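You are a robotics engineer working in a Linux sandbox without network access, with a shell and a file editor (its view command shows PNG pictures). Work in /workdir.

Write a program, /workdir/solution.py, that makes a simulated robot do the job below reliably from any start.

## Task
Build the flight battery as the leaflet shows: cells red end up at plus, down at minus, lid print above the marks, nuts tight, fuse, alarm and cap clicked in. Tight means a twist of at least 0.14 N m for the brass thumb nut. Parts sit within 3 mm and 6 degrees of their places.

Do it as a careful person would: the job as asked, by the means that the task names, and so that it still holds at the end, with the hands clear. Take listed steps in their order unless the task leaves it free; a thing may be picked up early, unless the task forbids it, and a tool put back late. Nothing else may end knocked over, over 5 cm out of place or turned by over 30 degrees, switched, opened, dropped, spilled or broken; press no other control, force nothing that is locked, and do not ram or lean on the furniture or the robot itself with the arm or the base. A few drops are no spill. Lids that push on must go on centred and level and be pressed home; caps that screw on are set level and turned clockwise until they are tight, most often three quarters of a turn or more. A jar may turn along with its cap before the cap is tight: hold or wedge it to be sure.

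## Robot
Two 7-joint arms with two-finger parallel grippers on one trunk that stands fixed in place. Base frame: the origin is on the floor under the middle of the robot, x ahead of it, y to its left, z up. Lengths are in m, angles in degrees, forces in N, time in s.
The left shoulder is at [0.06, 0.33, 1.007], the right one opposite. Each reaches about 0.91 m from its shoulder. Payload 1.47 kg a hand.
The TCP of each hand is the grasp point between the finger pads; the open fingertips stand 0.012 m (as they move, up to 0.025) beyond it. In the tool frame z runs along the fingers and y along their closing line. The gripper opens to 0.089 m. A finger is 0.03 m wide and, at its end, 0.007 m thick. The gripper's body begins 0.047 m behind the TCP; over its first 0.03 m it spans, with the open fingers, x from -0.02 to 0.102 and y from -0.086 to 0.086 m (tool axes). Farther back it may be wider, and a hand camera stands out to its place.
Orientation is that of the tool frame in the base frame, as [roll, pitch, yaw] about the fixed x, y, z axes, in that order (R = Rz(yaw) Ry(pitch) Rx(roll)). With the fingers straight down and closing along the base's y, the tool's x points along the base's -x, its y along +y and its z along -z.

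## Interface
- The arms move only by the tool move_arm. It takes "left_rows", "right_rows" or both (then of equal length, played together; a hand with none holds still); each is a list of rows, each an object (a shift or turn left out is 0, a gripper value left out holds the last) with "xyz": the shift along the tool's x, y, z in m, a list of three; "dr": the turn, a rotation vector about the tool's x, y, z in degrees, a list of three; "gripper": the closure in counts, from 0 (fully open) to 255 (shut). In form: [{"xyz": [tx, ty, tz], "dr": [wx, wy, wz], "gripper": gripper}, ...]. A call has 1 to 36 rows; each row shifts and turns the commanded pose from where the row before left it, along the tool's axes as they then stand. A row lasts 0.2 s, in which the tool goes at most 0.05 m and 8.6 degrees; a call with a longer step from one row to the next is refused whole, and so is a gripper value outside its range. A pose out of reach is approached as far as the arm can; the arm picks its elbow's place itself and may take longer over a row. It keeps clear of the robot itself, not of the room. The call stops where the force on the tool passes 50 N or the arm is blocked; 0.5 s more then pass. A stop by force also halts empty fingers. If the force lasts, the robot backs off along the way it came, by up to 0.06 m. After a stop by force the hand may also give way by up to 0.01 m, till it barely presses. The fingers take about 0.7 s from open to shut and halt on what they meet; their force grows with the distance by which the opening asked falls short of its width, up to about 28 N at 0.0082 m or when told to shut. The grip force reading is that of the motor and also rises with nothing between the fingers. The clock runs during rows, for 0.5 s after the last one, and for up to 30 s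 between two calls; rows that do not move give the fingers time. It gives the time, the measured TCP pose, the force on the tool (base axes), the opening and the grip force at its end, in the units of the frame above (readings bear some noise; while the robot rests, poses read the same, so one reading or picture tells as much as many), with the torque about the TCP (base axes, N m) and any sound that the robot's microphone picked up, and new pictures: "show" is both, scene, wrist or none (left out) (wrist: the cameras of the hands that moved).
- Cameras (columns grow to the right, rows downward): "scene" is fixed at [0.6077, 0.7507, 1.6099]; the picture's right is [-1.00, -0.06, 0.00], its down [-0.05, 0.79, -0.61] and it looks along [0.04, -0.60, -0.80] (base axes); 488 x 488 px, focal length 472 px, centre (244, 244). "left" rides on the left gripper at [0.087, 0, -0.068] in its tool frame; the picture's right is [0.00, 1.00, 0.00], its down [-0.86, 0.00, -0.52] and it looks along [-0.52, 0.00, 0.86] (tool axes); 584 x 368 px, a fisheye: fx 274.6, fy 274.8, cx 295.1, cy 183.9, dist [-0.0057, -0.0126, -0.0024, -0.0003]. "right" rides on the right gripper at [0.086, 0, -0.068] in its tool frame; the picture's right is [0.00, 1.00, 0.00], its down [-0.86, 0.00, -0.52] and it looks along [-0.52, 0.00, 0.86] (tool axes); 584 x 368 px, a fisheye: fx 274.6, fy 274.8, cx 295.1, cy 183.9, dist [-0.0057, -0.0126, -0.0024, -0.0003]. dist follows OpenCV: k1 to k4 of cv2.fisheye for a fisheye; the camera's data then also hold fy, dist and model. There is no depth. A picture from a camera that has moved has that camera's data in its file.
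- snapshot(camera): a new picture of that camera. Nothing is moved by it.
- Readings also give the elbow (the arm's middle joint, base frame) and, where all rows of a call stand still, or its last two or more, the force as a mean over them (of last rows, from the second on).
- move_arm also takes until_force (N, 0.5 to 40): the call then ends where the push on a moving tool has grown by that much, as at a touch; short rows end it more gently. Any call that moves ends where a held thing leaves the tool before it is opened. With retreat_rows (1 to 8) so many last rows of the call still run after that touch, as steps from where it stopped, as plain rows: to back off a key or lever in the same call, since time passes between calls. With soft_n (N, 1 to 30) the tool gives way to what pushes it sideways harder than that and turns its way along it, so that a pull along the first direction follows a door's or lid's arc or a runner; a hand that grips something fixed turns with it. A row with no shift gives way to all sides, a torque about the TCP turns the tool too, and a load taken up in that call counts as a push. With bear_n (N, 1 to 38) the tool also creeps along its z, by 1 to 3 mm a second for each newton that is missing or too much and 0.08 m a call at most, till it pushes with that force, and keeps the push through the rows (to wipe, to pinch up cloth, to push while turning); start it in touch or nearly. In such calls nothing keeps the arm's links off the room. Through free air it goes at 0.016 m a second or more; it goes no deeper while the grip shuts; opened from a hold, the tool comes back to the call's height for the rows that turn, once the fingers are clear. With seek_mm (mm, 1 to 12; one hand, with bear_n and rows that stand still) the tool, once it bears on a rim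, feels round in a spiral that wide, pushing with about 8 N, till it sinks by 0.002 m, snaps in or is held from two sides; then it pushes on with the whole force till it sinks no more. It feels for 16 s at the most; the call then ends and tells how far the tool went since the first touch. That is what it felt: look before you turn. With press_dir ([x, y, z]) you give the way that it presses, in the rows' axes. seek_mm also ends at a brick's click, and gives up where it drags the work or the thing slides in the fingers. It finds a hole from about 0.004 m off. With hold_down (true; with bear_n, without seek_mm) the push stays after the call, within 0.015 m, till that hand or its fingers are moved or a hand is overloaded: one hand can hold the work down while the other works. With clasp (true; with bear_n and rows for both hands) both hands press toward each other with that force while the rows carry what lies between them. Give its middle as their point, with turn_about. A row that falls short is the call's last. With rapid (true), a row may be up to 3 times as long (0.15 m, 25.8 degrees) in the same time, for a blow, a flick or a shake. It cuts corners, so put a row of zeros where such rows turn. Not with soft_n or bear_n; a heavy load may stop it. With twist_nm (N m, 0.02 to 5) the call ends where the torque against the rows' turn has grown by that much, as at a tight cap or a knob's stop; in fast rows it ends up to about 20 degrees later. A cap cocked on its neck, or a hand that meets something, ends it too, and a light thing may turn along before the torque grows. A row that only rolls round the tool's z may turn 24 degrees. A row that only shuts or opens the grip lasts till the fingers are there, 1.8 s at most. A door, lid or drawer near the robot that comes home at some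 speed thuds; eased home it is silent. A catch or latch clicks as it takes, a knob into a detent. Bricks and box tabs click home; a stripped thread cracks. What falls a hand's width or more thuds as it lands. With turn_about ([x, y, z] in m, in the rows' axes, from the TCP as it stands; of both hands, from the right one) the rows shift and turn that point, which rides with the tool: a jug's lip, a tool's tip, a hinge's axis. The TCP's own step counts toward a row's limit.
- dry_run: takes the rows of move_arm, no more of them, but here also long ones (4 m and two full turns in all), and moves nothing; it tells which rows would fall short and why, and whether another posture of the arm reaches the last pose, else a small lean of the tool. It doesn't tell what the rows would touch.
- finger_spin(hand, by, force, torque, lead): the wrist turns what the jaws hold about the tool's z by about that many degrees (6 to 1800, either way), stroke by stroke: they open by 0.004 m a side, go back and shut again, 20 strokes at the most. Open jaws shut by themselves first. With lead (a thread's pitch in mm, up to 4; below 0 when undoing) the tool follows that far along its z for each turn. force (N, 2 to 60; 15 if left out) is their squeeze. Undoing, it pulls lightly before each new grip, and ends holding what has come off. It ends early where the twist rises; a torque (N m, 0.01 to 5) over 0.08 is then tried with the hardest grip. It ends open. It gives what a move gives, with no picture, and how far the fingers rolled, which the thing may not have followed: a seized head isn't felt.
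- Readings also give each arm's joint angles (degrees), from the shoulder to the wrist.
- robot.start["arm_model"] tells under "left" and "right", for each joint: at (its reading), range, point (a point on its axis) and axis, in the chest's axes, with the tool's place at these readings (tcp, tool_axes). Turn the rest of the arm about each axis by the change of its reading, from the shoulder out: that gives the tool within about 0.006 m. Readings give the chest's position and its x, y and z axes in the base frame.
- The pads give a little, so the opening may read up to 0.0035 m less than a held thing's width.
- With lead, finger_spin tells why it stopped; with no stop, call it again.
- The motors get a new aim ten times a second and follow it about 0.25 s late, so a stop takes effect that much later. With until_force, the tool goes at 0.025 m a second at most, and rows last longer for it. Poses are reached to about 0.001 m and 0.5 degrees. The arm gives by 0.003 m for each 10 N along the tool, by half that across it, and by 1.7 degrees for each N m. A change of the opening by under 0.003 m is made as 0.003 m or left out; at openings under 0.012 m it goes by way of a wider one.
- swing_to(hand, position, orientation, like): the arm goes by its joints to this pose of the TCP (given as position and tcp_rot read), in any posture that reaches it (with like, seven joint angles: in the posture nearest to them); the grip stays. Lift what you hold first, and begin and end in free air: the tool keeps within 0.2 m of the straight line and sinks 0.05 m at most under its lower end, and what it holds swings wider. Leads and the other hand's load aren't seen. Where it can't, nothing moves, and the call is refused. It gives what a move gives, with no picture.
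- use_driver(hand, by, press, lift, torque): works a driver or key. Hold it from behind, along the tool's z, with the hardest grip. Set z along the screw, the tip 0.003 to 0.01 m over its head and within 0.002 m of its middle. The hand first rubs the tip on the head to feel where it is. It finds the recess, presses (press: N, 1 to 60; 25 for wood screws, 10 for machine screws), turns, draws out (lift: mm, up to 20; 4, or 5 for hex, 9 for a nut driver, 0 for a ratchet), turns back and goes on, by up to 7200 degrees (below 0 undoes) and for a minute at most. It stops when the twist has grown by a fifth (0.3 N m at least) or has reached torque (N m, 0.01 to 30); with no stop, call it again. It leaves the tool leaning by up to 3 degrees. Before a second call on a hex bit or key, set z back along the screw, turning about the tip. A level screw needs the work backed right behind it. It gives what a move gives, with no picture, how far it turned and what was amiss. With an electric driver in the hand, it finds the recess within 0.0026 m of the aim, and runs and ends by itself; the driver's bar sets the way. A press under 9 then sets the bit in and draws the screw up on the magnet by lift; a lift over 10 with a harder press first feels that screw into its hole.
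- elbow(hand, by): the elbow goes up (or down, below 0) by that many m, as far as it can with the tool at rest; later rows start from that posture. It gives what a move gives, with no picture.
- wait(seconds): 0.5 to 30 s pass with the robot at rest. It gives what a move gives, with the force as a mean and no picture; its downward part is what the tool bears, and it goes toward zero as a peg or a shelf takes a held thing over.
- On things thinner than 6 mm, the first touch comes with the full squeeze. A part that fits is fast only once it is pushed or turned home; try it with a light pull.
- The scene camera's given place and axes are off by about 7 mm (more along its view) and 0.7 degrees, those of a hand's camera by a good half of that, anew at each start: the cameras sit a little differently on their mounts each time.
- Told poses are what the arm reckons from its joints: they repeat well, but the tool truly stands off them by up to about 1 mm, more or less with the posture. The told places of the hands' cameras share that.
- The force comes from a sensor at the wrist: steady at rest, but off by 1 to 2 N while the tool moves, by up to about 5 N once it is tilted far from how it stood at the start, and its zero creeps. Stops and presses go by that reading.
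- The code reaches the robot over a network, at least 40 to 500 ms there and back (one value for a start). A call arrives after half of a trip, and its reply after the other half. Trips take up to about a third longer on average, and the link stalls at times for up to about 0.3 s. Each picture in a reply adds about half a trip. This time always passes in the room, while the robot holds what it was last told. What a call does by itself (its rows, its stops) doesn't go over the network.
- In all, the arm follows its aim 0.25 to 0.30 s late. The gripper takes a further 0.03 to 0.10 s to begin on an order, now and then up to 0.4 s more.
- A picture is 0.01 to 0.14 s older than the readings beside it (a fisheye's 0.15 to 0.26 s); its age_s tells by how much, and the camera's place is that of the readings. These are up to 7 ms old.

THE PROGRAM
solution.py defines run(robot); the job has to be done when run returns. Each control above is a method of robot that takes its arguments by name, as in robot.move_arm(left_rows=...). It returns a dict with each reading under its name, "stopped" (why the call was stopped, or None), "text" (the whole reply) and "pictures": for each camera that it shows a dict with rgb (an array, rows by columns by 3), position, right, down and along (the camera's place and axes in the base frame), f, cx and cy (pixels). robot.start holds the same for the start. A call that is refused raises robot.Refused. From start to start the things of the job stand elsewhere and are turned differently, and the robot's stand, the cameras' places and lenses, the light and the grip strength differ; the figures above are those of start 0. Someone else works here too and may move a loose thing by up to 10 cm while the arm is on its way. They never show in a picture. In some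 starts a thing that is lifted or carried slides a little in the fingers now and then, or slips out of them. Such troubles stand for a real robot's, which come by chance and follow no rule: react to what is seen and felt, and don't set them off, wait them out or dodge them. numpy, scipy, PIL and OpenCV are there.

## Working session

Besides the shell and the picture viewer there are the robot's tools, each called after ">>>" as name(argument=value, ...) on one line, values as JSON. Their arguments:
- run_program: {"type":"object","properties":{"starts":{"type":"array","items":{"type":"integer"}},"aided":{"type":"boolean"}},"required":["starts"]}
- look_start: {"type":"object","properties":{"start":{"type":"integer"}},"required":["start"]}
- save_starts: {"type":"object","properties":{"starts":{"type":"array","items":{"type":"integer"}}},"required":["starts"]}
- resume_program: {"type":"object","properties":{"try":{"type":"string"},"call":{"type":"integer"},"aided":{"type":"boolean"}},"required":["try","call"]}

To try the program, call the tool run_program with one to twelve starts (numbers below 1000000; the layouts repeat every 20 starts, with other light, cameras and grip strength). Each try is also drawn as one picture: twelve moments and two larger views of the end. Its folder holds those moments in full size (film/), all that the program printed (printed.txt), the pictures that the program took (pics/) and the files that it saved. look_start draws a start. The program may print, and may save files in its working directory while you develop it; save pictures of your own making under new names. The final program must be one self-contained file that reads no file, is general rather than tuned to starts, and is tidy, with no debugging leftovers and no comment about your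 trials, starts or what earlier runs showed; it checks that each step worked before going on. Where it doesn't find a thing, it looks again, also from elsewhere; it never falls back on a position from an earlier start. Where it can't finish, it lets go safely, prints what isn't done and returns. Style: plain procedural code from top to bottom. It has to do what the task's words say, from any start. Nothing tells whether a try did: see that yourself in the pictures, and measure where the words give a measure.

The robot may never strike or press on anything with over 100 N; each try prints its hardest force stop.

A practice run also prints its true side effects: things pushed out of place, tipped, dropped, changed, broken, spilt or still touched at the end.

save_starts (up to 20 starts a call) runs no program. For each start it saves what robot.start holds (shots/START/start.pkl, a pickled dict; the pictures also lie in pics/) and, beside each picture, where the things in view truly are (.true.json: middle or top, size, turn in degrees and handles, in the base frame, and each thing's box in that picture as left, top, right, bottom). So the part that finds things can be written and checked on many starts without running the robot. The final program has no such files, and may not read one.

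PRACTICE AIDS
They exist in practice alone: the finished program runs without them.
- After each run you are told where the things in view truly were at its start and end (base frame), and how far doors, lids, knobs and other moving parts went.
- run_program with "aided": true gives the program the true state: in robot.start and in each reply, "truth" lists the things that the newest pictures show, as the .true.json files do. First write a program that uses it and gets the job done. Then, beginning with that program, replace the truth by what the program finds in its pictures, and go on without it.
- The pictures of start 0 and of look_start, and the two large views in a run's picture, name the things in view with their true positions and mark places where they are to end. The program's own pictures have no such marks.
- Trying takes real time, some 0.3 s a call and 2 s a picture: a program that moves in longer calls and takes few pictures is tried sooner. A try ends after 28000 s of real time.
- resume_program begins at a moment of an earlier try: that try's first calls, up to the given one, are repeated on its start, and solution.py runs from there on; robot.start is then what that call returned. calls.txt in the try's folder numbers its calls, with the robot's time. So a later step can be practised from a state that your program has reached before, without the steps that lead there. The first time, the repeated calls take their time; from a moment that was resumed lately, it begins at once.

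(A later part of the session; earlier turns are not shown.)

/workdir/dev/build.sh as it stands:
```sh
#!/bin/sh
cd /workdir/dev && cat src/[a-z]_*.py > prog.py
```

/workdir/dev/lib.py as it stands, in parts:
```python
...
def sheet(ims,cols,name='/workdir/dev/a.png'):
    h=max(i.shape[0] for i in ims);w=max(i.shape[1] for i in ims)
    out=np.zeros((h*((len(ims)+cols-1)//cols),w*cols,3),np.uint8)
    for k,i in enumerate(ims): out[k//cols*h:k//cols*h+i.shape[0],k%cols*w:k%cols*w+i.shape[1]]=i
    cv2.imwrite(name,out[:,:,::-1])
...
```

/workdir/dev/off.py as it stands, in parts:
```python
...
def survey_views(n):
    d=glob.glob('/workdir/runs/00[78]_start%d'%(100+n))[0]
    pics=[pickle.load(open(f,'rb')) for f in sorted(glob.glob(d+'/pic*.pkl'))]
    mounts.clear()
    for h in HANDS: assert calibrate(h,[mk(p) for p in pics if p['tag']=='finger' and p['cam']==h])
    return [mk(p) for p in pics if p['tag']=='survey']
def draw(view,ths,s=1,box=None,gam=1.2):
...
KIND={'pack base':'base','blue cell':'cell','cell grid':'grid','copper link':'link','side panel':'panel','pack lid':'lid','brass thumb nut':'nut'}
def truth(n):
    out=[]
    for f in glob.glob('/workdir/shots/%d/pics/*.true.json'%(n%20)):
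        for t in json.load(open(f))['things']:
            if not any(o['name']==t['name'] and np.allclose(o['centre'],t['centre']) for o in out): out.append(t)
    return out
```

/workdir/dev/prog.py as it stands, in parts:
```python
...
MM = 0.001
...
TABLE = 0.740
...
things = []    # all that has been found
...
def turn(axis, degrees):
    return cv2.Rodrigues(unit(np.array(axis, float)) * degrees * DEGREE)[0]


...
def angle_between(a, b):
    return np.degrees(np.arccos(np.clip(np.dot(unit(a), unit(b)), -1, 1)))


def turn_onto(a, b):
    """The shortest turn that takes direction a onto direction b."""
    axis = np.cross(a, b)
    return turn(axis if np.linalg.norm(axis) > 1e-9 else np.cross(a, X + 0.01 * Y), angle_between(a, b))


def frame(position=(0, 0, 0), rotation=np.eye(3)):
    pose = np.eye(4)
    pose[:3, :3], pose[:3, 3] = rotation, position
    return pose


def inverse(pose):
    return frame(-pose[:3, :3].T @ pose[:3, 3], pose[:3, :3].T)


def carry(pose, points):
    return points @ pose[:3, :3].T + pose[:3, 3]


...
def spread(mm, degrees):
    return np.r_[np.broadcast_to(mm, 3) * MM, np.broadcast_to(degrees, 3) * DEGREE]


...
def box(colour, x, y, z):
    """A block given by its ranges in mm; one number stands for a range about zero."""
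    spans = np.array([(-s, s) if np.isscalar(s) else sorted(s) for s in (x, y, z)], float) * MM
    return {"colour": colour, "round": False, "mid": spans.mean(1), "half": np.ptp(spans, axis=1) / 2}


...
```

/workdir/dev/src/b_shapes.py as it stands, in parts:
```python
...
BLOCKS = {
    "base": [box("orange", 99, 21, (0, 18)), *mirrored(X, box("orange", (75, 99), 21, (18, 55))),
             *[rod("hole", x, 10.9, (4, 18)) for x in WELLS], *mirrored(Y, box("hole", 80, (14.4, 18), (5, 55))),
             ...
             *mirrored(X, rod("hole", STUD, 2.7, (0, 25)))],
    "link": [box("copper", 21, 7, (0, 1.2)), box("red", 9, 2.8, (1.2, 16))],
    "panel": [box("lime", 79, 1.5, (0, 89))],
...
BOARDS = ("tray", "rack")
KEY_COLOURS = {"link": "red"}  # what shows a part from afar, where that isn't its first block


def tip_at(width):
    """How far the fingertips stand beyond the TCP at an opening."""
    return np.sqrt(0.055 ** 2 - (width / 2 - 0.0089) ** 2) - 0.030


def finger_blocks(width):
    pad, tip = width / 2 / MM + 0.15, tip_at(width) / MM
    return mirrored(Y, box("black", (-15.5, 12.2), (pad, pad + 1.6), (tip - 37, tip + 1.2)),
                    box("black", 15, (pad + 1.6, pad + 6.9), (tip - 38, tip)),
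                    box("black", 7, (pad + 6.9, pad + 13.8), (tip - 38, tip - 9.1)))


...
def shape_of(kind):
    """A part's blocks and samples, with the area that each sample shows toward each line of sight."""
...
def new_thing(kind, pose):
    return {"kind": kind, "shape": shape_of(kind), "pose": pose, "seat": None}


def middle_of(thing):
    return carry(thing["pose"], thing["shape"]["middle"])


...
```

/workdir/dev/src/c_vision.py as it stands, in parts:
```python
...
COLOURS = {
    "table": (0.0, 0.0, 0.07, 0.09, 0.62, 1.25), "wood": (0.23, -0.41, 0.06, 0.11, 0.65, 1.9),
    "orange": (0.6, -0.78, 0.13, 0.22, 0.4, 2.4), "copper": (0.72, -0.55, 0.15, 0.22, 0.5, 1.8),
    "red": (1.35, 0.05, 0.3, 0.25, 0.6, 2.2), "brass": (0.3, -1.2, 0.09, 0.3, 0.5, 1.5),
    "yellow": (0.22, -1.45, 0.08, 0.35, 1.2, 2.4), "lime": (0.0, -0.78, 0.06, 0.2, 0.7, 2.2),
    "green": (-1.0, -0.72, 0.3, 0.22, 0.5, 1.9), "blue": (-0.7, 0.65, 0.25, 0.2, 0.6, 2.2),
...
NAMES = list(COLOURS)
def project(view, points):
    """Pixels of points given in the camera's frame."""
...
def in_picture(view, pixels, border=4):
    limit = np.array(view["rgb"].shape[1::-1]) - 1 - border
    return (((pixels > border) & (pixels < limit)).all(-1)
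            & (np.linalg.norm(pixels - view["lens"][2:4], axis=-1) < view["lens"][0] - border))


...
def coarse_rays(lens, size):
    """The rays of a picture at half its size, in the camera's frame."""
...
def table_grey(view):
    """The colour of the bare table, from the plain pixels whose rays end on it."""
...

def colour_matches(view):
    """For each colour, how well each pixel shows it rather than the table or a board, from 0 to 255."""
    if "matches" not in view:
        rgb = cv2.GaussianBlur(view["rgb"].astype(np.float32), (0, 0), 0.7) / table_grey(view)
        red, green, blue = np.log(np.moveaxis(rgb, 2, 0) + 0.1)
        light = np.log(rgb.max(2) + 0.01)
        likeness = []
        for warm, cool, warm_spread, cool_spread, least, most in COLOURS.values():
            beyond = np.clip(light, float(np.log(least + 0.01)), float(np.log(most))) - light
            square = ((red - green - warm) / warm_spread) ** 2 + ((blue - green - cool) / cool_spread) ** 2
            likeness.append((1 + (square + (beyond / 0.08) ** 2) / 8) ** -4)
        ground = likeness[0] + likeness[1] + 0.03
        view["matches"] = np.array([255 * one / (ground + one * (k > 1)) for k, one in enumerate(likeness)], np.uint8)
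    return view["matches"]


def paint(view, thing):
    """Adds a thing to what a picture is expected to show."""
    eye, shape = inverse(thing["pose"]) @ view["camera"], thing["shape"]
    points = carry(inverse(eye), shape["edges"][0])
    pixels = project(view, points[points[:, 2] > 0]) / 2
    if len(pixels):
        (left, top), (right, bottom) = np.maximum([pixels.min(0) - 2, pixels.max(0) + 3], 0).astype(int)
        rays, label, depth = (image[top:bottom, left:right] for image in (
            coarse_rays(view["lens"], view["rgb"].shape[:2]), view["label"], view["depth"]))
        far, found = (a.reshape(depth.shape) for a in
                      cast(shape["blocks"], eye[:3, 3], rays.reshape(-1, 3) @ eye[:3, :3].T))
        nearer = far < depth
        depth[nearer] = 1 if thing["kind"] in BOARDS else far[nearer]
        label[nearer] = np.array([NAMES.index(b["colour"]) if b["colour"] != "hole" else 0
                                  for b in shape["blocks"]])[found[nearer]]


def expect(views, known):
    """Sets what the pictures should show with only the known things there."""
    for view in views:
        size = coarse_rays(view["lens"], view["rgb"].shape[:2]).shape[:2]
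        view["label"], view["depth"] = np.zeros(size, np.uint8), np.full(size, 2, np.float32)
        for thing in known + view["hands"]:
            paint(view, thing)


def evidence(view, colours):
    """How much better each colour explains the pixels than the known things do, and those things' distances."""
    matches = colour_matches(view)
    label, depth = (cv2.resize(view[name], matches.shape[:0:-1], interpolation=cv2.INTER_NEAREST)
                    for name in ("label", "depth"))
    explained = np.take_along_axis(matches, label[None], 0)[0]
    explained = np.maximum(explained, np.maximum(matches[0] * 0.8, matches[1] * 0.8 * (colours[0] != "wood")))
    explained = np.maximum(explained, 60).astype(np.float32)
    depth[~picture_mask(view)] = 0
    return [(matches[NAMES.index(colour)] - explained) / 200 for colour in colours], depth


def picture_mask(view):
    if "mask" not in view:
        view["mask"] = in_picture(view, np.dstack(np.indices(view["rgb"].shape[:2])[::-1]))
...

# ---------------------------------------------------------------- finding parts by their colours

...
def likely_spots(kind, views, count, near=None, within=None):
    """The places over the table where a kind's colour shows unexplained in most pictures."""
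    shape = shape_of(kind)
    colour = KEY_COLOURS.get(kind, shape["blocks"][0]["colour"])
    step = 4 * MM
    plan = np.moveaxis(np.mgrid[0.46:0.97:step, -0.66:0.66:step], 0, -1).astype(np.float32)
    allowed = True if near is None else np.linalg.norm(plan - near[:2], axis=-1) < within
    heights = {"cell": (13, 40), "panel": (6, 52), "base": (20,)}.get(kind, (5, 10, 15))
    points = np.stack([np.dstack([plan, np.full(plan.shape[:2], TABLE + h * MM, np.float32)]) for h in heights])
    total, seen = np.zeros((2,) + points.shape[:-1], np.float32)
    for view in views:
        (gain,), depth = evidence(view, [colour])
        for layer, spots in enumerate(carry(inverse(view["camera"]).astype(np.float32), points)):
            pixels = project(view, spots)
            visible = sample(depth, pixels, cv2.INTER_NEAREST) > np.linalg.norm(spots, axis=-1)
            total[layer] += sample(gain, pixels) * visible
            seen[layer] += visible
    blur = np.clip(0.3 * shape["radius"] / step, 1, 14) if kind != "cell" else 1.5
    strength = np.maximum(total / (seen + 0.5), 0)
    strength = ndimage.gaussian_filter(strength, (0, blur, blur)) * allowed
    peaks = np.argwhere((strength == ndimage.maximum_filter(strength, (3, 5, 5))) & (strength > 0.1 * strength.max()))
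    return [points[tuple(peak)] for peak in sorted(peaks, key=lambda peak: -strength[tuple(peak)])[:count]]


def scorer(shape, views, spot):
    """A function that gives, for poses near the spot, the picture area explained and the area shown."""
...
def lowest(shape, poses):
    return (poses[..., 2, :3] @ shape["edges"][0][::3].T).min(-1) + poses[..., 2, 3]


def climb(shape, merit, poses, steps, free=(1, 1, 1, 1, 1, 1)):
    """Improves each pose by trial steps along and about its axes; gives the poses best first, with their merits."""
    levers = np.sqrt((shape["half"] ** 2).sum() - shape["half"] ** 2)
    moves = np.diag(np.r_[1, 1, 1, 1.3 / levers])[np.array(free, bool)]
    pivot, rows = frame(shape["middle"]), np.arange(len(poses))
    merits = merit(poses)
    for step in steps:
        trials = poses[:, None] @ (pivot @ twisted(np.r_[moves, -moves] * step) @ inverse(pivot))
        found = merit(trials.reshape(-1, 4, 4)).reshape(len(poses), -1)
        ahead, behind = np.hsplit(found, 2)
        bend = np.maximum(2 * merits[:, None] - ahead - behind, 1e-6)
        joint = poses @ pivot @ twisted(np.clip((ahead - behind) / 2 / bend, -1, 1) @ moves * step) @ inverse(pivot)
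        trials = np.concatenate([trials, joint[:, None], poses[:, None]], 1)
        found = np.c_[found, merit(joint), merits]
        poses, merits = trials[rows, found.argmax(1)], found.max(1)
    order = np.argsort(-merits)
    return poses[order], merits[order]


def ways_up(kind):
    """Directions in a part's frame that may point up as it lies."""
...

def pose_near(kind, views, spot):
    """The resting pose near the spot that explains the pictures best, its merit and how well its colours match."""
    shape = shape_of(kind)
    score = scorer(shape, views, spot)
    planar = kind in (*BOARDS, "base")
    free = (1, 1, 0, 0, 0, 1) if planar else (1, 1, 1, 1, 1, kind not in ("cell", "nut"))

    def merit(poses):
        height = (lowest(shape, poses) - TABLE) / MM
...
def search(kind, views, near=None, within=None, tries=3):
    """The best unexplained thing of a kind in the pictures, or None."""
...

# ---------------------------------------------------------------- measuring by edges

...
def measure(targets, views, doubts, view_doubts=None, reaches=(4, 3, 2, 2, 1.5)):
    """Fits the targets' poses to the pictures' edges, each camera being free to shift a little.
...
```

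View /workdir/dev/a.png

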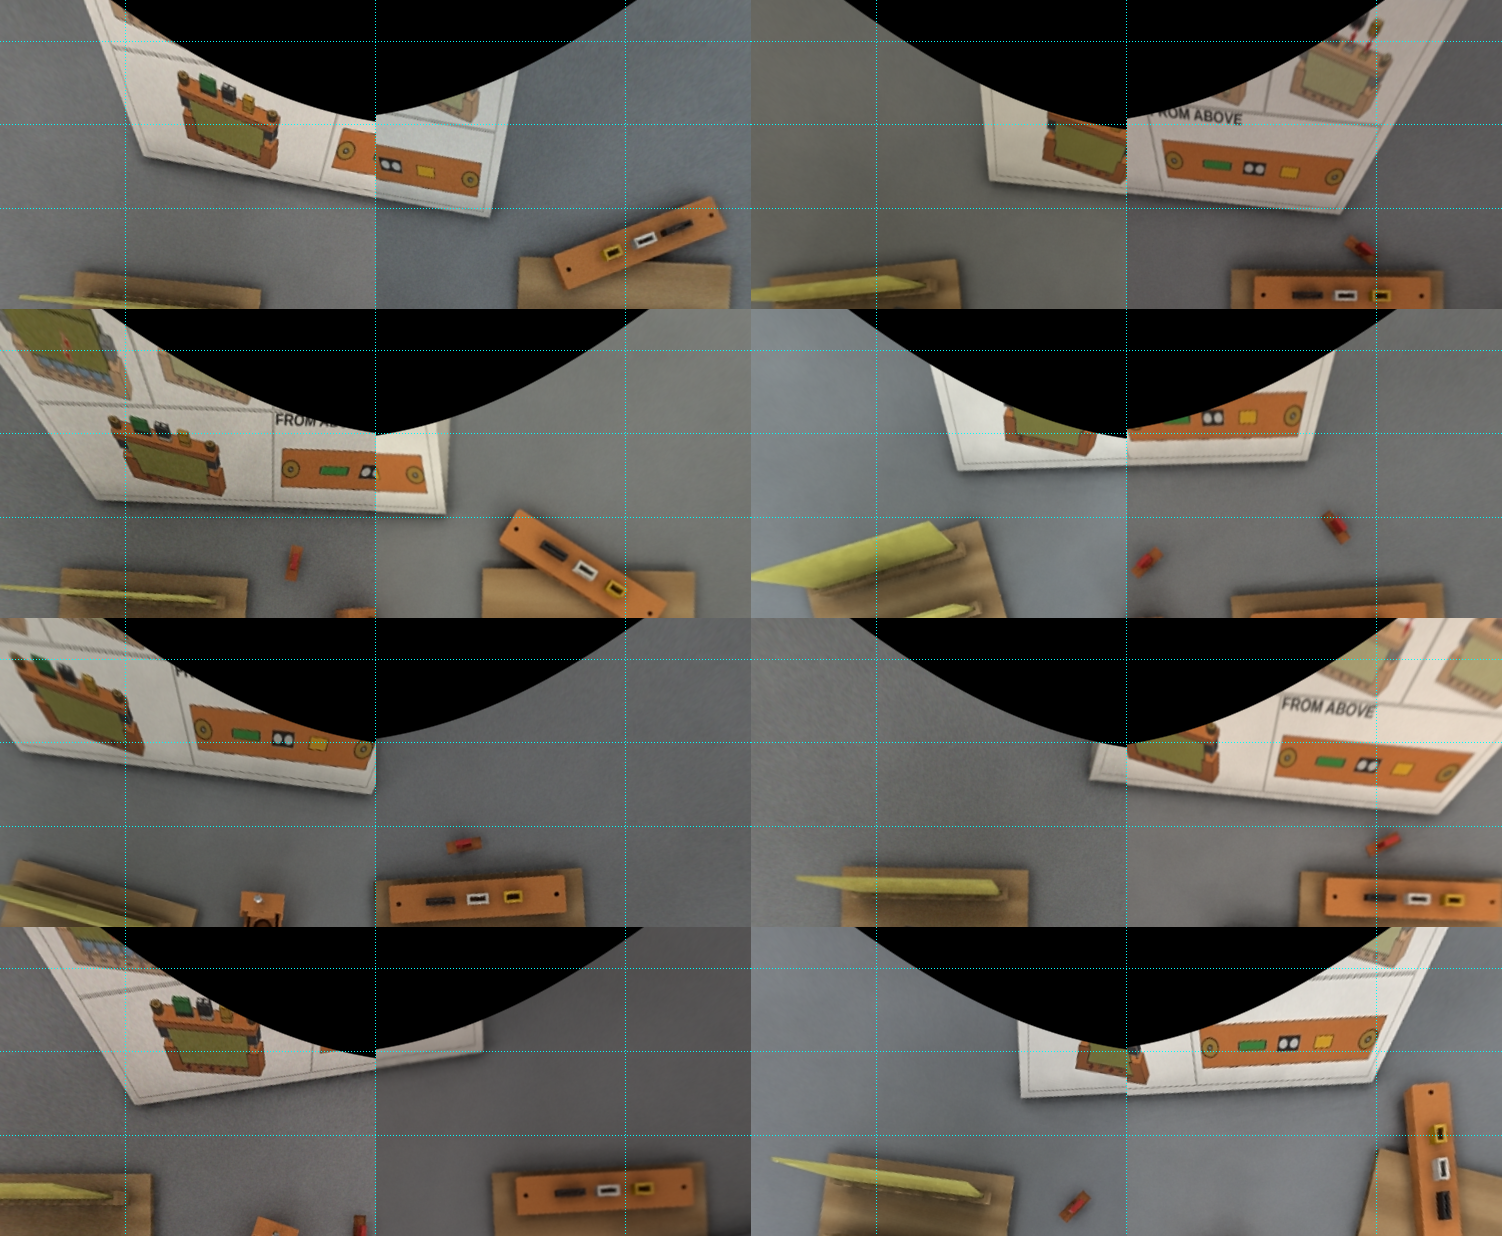

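```bash
cd /workdir/dev && python - <<'E'
import re
s=open('src/c_vision.py').read()
a=s.index('COLOURS = {'); b=s.index('NAMES =')
s=s[:a]+'''COLOURS = {
    "table": (0.0, 0.0, 0.04, 0.05, 0.72, 1.15), "wood": (0.21, -0.36, 0.04, 0.08, 0.65, 1.55),
    "orange": (0.5, -0.53, 0.09, 0.14, 0.4, 1.8), "red": (1.0, -0.1, 0.2, 0.12, 0.65, 1.7),
    "brass": (0.26, -0.88, 0.06, 0.17, 0.55, 1.3), "yellow": (0.26, -1.08, 0.05, 0.2, 1.15, 2.0),
    "lime": (0.02, -0.56, 0.05, 0.13, 0.6, 1.8), "green": (-0.6, -0.58, 0.15, 0.11, 0.5, 1.4),
    "blue": (-0.4, 0.35, 0.17, 0.11, 0.45, 1.5), "slate": (0.0, 0.02, 0.05, 0.06, 0.25, 0.64),
    "black": (0.0, -0.01, 0.06, 0.08, 0.0, 0.45), "steel": (0.0, 0.0, 0.06, 0.07, 1.12, 2.0),
    "white": (0.04, -0.06, 0.06, 0.07, 1.1, 2.2),
}
'''+s[b:]
s=s.replace('0.46:0.97:step','0.46:0.925:step')
open('src/c_vision.py','w').write(s)
s=open('src/b_shapes.py').read().replace('"copper"','"orange"'); open('src/b_shapes.py','w').write(s)
E
./build.sh; cat > t3.py <<'E'
from off import *
errs=[]
for n in eval(sys.argv[1]):
    V=survey_views(n); things.clear(); t0=time.time(); expect(V,[]); T=truth(n); out=[]
    for kind,cnt in [('tray',1),('rack',1),('base',1),('lid',1),('panel',2),('cell',6),('grid',1),('fuse',1),('cap',1),('link',3),('nut',2),('alarm',1)]:
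        side={'tray':-1,'rack':1}.get(kind)
        for i in range(cnt):
            t=search(kind,V,*((np.array([0.7,0.35*side]),0.33) if side else (None,None)),tries=2)
            if t is None: out.append(kind+' NONE'); continue
            things.append(t); f=measure([t],V,[spread(3,6)])[0]
            for v in V: paint(v,t)
            c=[x for x in T if KIND[x['name']]==kind]
            bad=f<0.55 or t['match']<0.45
            if c:
                x=min(c,key=lambda x:np.linalg.norm(x['centre']-middle_of(t))); e=(middle_of(t)-x['centre'])*1000
                tilt=angle_between(t['pose'][:3,2],Z); tilt=min(tilt,180-tilt) if kind=='panel' else tilt
                if np.linalg.norm(e)>5 or abs(tilt-x['tilt'])>12: out.append('%s ERR%s tilt%d/%d m%.2f f%.2f'%(kind,e.round(),tilt,x['tilt'],t['match'],f)); continue
                errs.append((n,middle_of(t)[1]>0,*e))
            if bad: out.append('%s m%.2f f%.2f'%(kind,t['match'],f))
    print(n,'%.0fs'%(time.time()-t0),'; '.join(out))
E=np.array(errs)
for s in(0,1): print(np.array([E[(E[:,0]==n)&(E[:,1]==s),2:].mean(0) for n in eval(sys.argv[1])]).T)
lib.sheet([draw(V[k],things,1.5) for k in (0,3,4,7)],2)
E
python t3.py 'range(0,10)' > o1 2>&1 & python t3.py 'range(10,20)' > o2 2>&1; wait; cat o1 o2
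```

```text
0 9s tray m0.54 f0.25; rack m0.66 f0.43; panel m0.53 f0.48; cell ERR[ 2.  2. -5.] tilt0/0 m0.70 f0.91; cell m0.37 f0.79; cell m0.43 f0.82; cell m0.36 f0.71; grid NONE; nut ERR[ 2.  2. -0.] tilt102/90 m0.46 f0.55; nut ERR[ 2. -1. -3.] tilt36/0 m0.64 f0.57; alarm m0.44 f0.82
1 9s tray m0.71 f0.39; rack m0.64 f0.39; panel ERR[ 1. -2.  6.] tilt5/1 m0.55 f0.48; panel ERR[ 1. -3.  9.] tilt3/1 m0.54 f0.60; cell m0.36 f0.76; cell m0.43 f0.77; cell m0.37 f0.73; grid ERR[7. 2. 7.] tilt110/0 m0.30 f0.34; nut ERR[-0.  1. -0.] tilt105/0 m0.65 f0.62; nut ERR[0. 1. 1.] tilt92/0 m0.49 f0.49; alarm m0.42 f0.70
2 8s tray m0.61 f0.36; rack m0.65 f0.39; panel ERR[ 3. -1.  4.] tilt4/1 m0.60 f0.56; cell m0.37 f0.70; cell m0.37 f0.72; grid NONE; nut ERR[1. 1. 1.] tilt92/0 m0.53 f0.45; nut ERR[1. 0. 0.] tilt50/0 m0.44 f0.49; alarm m0.49 f0.39
3 9s rack m0.65 f0.39; panel ERR[ 0. -1.  6.] tilt6/1 m0.55 f0.44; panel ERR[1. 0. 6.] tilt6/1 m0.60 f0.50; cell m0.41 f0.74; cell m0.41 f0.78; cell m0.39 f0.73; grid NONE; nut ERR[ 1.  1. -1.] tilt71/0 m0.63 f0.43; nut ERR[ 2. -0.  1.] tilt58/0 m0.49 f0.55; alarm m0.40 f0.40
4 9s tray m0.54 f0.15; rack m0.63 f0.35; panel ERR[ 2. -0. 12.] tilt5/1 m0.63 f0.67; cell m0.43 f0.78; grid ERR[-309.  594.   11.] tilt166/0 m0.33 f0.26; nut ERR[1. 2. 3.] tilt110/0 m0.58 f0.48; nut ERR[ 1. -2.  4.] tilt110/0 m0.50 f0.63; alarm m0.36 f0.29
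5 9s tray m0.67 f0.28; rack m0.66 f0.38; panel ERR[ 2.  0. 10.] tilt5/1 m0.65 f0.52; panel m0.71 f0.49; cell m0.41 f0.75; cell m0.41 f0.74; grid m0.32 f0.95; nut ERR[-0. -0.  1.] tilt103/0 m0.47 f0.52; nut ERR[-1.  0. -0.] tilt74/0 m0.64 f0.58
6 10s tray m0.80 f0.33; rack m0.66 f0.41; panel ERR[ 3. -1.  7.] tilt5/1 m0.56 f0.55; panel m0.62 f0.47; cell m0.40 f0.75; cell m0.42 f0.74; cell m0.40 f0.73; grid m0.30 f0.82; nut ERR[ 2.  0. -1.] tilt63/0 m0.66 f0.55; nut ERR[ 3. -0. -0.] tilt95/0 m0.64 f0.51; alarm m0.41 f0.78
7 10s tray m0.51 f0.37; rack m0.70 f0.41; panel ERR[ 2. 11.  4.] tilt6/1 m0.72 f0.64; panel ERR[ 1. -1. 11.] tilt5/1 m0.57 f0.69; cell m0.45 f0.81; cell m0.43 f0.79; cell m0.43 f0.78; grid ERR[ 2.  2. -3.] tilt106/0 m0.35 f0.47; nut ERR[ 2.  2. -2.] tilt89/57 m0.46 f0.49; nut NONE; alarm m0.40 f0.83
8 9s tray m0.69 f0.37; rack m0.63 f0.44; panel ERR[ 2.  0. 11.] tilt3/1 m0.53 f0.68; cell m0.43 f0.74; cell m0.42 f0.73; cell ERR[ 2.  2. -4.] tilt3/0 m0.49 f0.80; cell m0.32 f0.70; grid m0.32 f0.86; nut ERR[2. 2. 0.] tilt101/0 m0.64 f0.59; nut ERR[2. 1. 0.] tilt93/0 m0.55 f0.62; alarm m0.43 f0.52
9 9s tray m0.51 f0.23; rack m0.63 f0.30; cell ERR[-1.  2. -5.] tilt0/0 m0.73 f0.87; cell m0.44 f0.77; cell m0.41 f0.75; cell m0.37 f0.76; grid NONE; nut ERR[ 1.  1. -1.] tilt102/0 m0.64 f0.60; nut ERR[ 1.  1. -0.] tilt93/0 m0.44 f0.51; alarm m0.37 f0.36
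[[ 2.31  1.55  1.23 -0.08  1.48  0.51  1.36  1.27  1.1   0.22]
 [ 0.31  0.85 -0.44  1.5  -0.07  0.21 -0.15  1.69  0.31  0.14]
 [-1.79 -2.62 -2.34 -2.1  -0.9  -1.87 -1.78 -2.81 -2.11 -3.12]]
[[ 1.95  0.1   1.41  0.01  1.25  1.52  1.46  0.55  1.19  0.36]
 [ 0.28  0.16  0.57 -0.15 -0.82 -0.03 -0.69  1.35 -0.77  0.95]
 [-1.51 -3.22 -1.89 -3.07 -1.5  -2.55 -1.42 -2.92 -2.36 -1.48]]
10 10s tray m0.45 f0.22; rack m0.63 f0.35; panel ERR[ 2. -0.  6.] tilt2/1 m0.64 f0.48; panel m0.64 f0.51; cell m0.40 f0.77; cell m0.40 f0.80; cell m0.42 f0.76; grid m0.32 f0.89; nut ERR[-0. -0.  0.] tilt151/0 m0.69 f0.52; nut ERR[-0. -1.  1.] tilt108/0 m0.62 f0.57; alarm m0.42 f0.75
11 9s tray m0.71 f0.30; rack m0.62 f0.30; panel ERR[ 0. -1.  8.] tilt7/1 m0.60 f0.58; cell m0.39 f0.61; cell m0.45 f0.71; cell m0.40 f0.77; grid ERR[ 2.  1. -4.] tilt112/0 m0.30 f0.43; nut ERR[-1.  2.  1.] tilt61/0 m0.56 f0.41; nut ERR[ 1. -1.  1.] tilt120/0 m0.65 f0.60; alarm m0.42 f0.75
12 8s tray m0.50 f0.29; rack m0.59 f0.41; panel ERR[ 3. -2.  4.] tilt5/1 m0.52 f0.47; panel ERR[ 2. -3.  8.] tilt3/1 m0.62 f0.66; cell m0.38 f0.71; cell ERR[ 2.  3. -3.] tilt6/0 m0.63 f0.86; cell m0.38 f0.82; cell ERR[ 1. -4. -4.] tilt173/180 m0.37 f0.77; grid m0.34 f0.92; nut ERR[ 1. -0.  2.] tilt81/0 m0.45 f0.48; alarm m0.41 f0.83
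13 9s tray m0.67 f0.20; rack m0.68 f0.35; lid ERR[ 1. -0. -8.] tilt177/0 m0.74 f0.90; panel ERR[3. 4. 4.] tilt9/1 m0.78 f0.46; panel ERR[ 2. -1. 10.] tilt4/1 m0.51 f0.54; cell m0.41 f0.79; cell ERR[ 1.  1. -5.] tilt0/0 m0.64 f0.93; grid ERR[ 7. -7.  5.] tilt20/0 m0.44 f0.40; nut ERR[2. 2. 1.] tilt93/0 m0.65 f0.62; nut ERR[1. 4. 4.] tilt89/0 m0.52 f0.41; alarm m0.41 f0.74
14 9s tray m0.76 f0.26; rack m0.68 f0.44; panel ERR[ 1. -1. 14.] tilt7/1 m0.70 f0.70; cell m0.42 f0.81; cell m0.44 f0.78; cell m0.37 f0.77; grid ERR[-7.  1.  1.] tilt90/0 m0.47 f0.32; nut ERR[1. 1. 1.] tilt82/0 m0.39 f0.57; nut ERR[1. 1. 1.] tilt100/0 m0.53 f0.50; alarm m0.43 f0.88
15 10s tray m0.55 f0.27; rack m0.63 f0.42; panel ERR[ 2. -1. 11.] tilt2/1 m0.66 f0.50; panel ERR[ 1.  5. -1.] tilt3/1 m0.68 f0.52; cell m0.44 f0.70; cell m0.41 f0.72; nut ERR[ 1.  0. -0.] tilt61/0 m0.64 f0.58; nut ERR[ 1. -0.  1.] tilt71/0 m0.45 f0.49; alarm m0.53 f0.34
16 9s tray m0.56 f0.24; rack m0.62 f0.30; panel ERR[ 3. -1. 13.] tilt8/1 m0.54 f0.50; panel ERR[2. 1. 6.] tilt4/1 m0.68 f0.67; cell m0.42 f0.75; cell m0.43 f0.74; cell ERR[ 2. -0. -6.] tilt0/0 m0.62 f0.84; cell m0.42 f0.70; grid ERR[ 4.  1. -5.] tilt98/0 m0.39 f0.41; cap m0.75 f0.53; nut ERR[3. 0. 1.] tilt152/0 m0.64 f0.55; nut ERR[3. 1. 2.] tilt79/0 m0.48 f0.44; alarm m0.44 f0.42
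17 10s tray m0.78 f0.31; rack m0.67 f0.43; cell m0.45 f0.71; cell m0.35 f0.75; grid ERR[-2.  3. -3.] tilt92/4 m0.42 f0.34; nut ERR[ 3.  1. -2.] tilt67/0 m0.67 f0.50; nut ERR[1. 3. 0.] tilt68/0 m0.68 f0.50; alarm m0.39 f0.64
18 9s tray m0.64 f0.35; rack m0.65 f0.42; lid ERR[ 2. -1. -9.] tilt178/0 m0.76 f0.94; panel ERR[ 2. -2. 11.] tilt5/1 m0.66 f0.67; cell m0.44 f0.79; cell m0.39 f0.83; nut ERR[ 1.  1. -0.] tilt100/0 m0.52 f0.53; nut m0.31 f0.80
19 9s tray m0.69 f0.45; rack m0.68 f0.43; lid ERR[-1. -2. -5.] tilt0/0 m0.79 f0.93; cell m0.42 f0.77; grid NONE; link ERR[ 0. -2. -5.] tilt0/0 m0.58 f0.91; nut ERR[-3. -2. -1.] tilt83/0 m0.61 f0.61; nut ERR[-2. -1. -1.] tilt78/0 m0.37 f0.52
[[-0.23  1.05  1.26  0.92  0.88 -0.49  1.59  1.69  2.12 -1.35]
 [ 0.03  0.81  0.    0.14  0.59  0.36  0.5   1.   -0.44 -1.19]
 [-1.92 -1.66 -0.98 -1.93 -1.81 -1.55 -1.35 -1.73 -2.77 -3.21]]
[[ 0.08  0.39  1.32  1.57  1.21 -0.17  1.97  1.71  1.53 -0.25]
 [-0.74  0.41 -0.68 -0.26  0.33 -0.44 -0.45  0.37  0.47 -0.52]
 [-2.28 -1.67 -2.7  -2.01 -2.07 -2.44 -1.52 -1.45 -2.04 -2.44]]
```

```bash
cd /workdir/dev && python - <<'E'
s=open('src/c_vision.py').read()
a=s.index('def colour_matches'); b=s.index('def paint')
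s=s[:a]+'''def likeness(view):
    """For each colour, how like it each pixel is, from 0 to 255."""
    if "likeness" not in view:
        rgb = cv2.GaussianBlur(view["rgb"].astype(np.float32), (0, 0), 0.6) / table_grey(view)
        red, green, blue = np.log(np.moveaxis(rgb, 2, 0) + 0.1)
        light = np.log(rgb.max(2) + 0.01)
        layers = []
        for warm, cool, warm_spread, cool_spread, least, most in COLOURS.values():
            beyond = np.clip(light, float(np.log(least + 0.01)), float(np.log(most))) - light
            square = ((red - green - warm) / warm_spread) ** 2 + ((blue - green - cool) / cool_spread) ** 2
            layers.append((255 / (1 + (square + (beyond / 0.06) ** 2) / 8) ** 4).astype(np.uint8))
        view["likeness"] = np.array(layers)
    return view["likeness"]


'''+s[b:]
a=s.index('def evidence'); b=s.index('# ---------------------------------------------------------------- finding')
s=s[:a]+'''def evidence(view, colours):
    """How much better each colour explains the pixels than the known things do, and those things' distances."""
    like = likeness(view)
    label, depth = (cv2.resize(view[name], like.shape[:0:-1], interpolation=cv2.INTER_NEAREST)
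                    for name in ("label", "depth"))
    known = np.maximum(np.take_along_axis(like, label[None], 0)[0], like[0]).astype(np.float32)
    gains = []
    for colour in colours:
        own, rival = like[NAMES.index(colour)], known if colour == "wood" else np.maximum(known, like[1])
        gains.append((own - rival - 3) / (own + rival + 8))
    return gains, depth


'''+s[b:]
s=s.replace('''        size = coarse_rays(view["lens"], view["rgb"].shape[:2]).shape[:2]
        view["label"], view["depth"] = np.zeros(size, np.uint8), np.full(size, 2, np.float32)
''','''        inside = in_picture(view, project(view, coarse_rays(view["lens"], view["rgb"].shape[:2])))
        view["label"], view["depth"] = np.zeros(inside.shape, np.uint8), np.float32(2) * inside
''')
s=s.replace('''depth[nearer] = 1 if thing["kind"] in BOARDS else far[nearer]''','''depth[nearer] = (far + 0.02 * (found == 0) * (thing["kind"] in BOARDS))[nearer]''')
s=s.replace('0.72, 1.15), "wood"','0.76, 1.15), "wood"').replace('0.25, 0.64)','0.25, 0.68)')
a=s.index('def pose_near'); b=s.index('# ---------------------------------------------------------------- measuring')
s=s[:a]+'''def sameness(kind, one, other):
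    """How far apart two poses of a part are, in m, where turns that leave it as it looks don't count."""
    shape = shape_of(kind)
    axes = [Z] if kind in ("cell", "nut") else [X, Y] if kind == "panel" else [X, Z]
    cosines = [(one[:3, :3] @ axis) @ (other[:3, :3] @ axis) for axis in axes]
    cosines = [c if axis is Z or kind in (*BOARDS, "base", "lid") else abs(c) for c, axis in zip(cosines, axes)]
    apart = np.linalg.norm(carry(one, shape["middle"]) - carry(other, shape["middle"]))
    return apart + np.arccos(np.clip(min(cosines), -1, 1)) * shape["radius"]


def distinct(kind, poses, count):
    kept = []
    for pose in poses:
        if len(kept) < count and all(sameness(kind, pose, other) > 5 * MM for other in kept):
            kept.append(pose)
    return np.array(kept)


def thing_near(kind, views, spot):
    """The resting thing near the spot that explains the pictures' colours and edges best."""
    shape = shape_of(kind)
    score = scorer(shape, views, spot)
    planar = kind in (*BOARDS, "base")
    free = (1, 1, 0, 0, 0, 1) if planar else (1, 1, 1, 1, 1, kind not in ("cell", "nut"))

    def merit(poses):
        height = (lowest(shape, poses) - TABLE) / MM
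        return score(poses)[0] - 0.03 * np.maximum(-height - 1, 0) - 0.015 * np.clip(height - 10, 0, 15)

    seeds = []
    for up in ways_up(kind):
        poses = np.array([frame(spot, turn(Z, yaw) @ turn_onto(up, Z)) for yaw in range(0, 360, 12)])
        poses = poses @ frame(-shape["middle"])
        poses[:, 2, 3] += TABLE + (0 if planar else 4 * MM) - lowest(shape, poses)
        merits = merit(poses)
        peaks = np.flatnonzero((merits >= np.roll(merits, 1)) & (merits >= np.roll(merits, -1)))
        seeds += list(poses[peaks[np.argsort(-merits[peaks])[:4 if planar else 2]]])
    step = np.clip(0.15 * shape["radius"], 2.5 * MM, 12 * MM)
    poses = distinct(kind, climb(shape, merit, np.array(seeds), step * np.array([1, 1, 0.7]), free), 7)
    poses = climb(shape, merit, poses, np.geomspace(0.7 * step, 1.2 * MM, 6), free)
    pivot = frame(shape["middle"])
    flips = np.array([pivot @ frame(rotation=turn(axis, angle)) @ inverse(pivot) for axis, angle in
                      [(Z, 180)] + [(X, 180), (Y, 90), (Y, -90)] * (not planar)])
    poses = climb(shape, merit, np.r_[poses, poses[0] @ flips], np.array([2, 1.5, 1, 0.7, 0.5]) * MM, free)
    poses = distinct(kind, poses, 6)
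    merits, found = merit(poses), []
    for pose in poses[merits >= merits[0] - 0.25]:
        thing = new_thing(kind, pose)
        thing["fit"] = measure([thing], views, [spread((3, 3, 0.5), (0.3, 0.3, 4)) if planar else spread(2, 8)])[0]
        explained, shown = score(thing["pose"][None])
        thing["match"] = explained[0] / (shown[0] + 0.05)
        thing["merit"] = merit(thing["pose"][None])[0] + thing["fit"]
        found.append(thing)
    return max(found, key=lambda thing: thing["merit"])


def search(kind, views, near=None, within=None, tries=3):
    """The best unexplained thing of a kind in the pictures, or None."""
    found = []
    for spot in likely_spots(kind, views, tries, near, within):
        thing = thing_near(kind, views, spot)
        if thing["match"] > 0.55 and thing["fit"] > 0.7:
            return thing
        if thing["match"] > 0.2 and thing["fit"] > 0.25:
            found.append(thing)
    return max(found, key=lambda thing: thing["merit"], default=None)


'''+s[b:]
s=s.replace('''    order = np.argsort(-merits)
    return poses[order], merits[order]''','''    return poses[np.argsort(-merits)]''').replace('gives the poses best first, with their merits.','gives the poses best first.')
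open('src/c_vision.py','w').write(s)
s=open('src/b_shapes.py').read()
s=s.replace('(tip - 37, tip + 1.2)','(tip - 38, tip)').replace('(tip - 38, tip)),\n                    box("black", 7','(tip - 39, tip - 1.2)),\n                    box("black", 7').replace('(tip - 38, tip - 9.1)','(tip - 39, tip - 10.3)').replace('** 2) - 0.030','** 2) - 0.031')
open('src/b_shapes.py','w').write(s)
s=open('t3.py').read().replace("f=measure([t],V,[spread(3,6)])[0]","f=t['fit']"); open('t3.py','w').write(s)
E
grep -n "tip" src/b_shapes.py | head; ./build.sh;  python t3.py '[0,3,4]' > o1 2>&1 ;  cat o1
```

```text
43:def tip_at(width):
44:    """How far the fingertips stand beyond the TCP at an opening."""
49:    pad, tip = width / 2 / MM + 0.15, tip_at(width) / MM
50:    return mirrored(Y, box("black", (-15.5, 12.2), (pad, pad + 1.6), (tip - 38, tip)),
51:                    box("black", 15, (pad + 1.6, pad + 6.9), (tip - 39, tip - 1.2)),
52:                    box("black", 7, (pad + 6.9, pad + 13.8), (tip - 39, tip - 10.3)))
57:    pad, tip = width / 2 / MM, tip_at(width) / MM
58:    linkage = mirrored(Y, box("black", 17, (pad + 1, pad + 19), (tip - 50, tip - 33)),
59:                       box("black", 17, (pad / 2, pad + 34), (tip - 62, tip - 44)),
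60:                       box("black", 17, (pad / 4, min(pad + 50, 87)), (-85, tip - 54)))
0 25s tray m0.52 f0.28; rack m0.54 f0.44; nut m0.38 f0.68
3 23s tray m0.54 f0.42; lid ERR[-1.  2. -8.] tilt178/0 m0.76 f0.95; nut ERR[1. 1. 1.] tilt54/0 m0.40 f0.66
4 21s tray NONE; lid ERR[ 1. -0. -7.] tilt179/0 m0.74 f0.83; grid ERR[-1. -8. -1.] tilt0/0 m0.49 f0.67; cap m0.66 f0.54; nut ERR[ 2. -0.  3.] tilt56/0 m0.51 f0.62; nut ERR[-1. -1.  5.] tilt111/0 m0.49 f0.63; alarm m0.29 f0.84
[[ 1.12 -1.02  0.12]
 [ 0.4   1.23 -0.01]
 [-0.21 -0.51  1.17]]
[[ 0.58 -1.    0.12]
 [ 0.4  -0.01 -0.75]
 [ 0.03 -1.07  0.28]]
```

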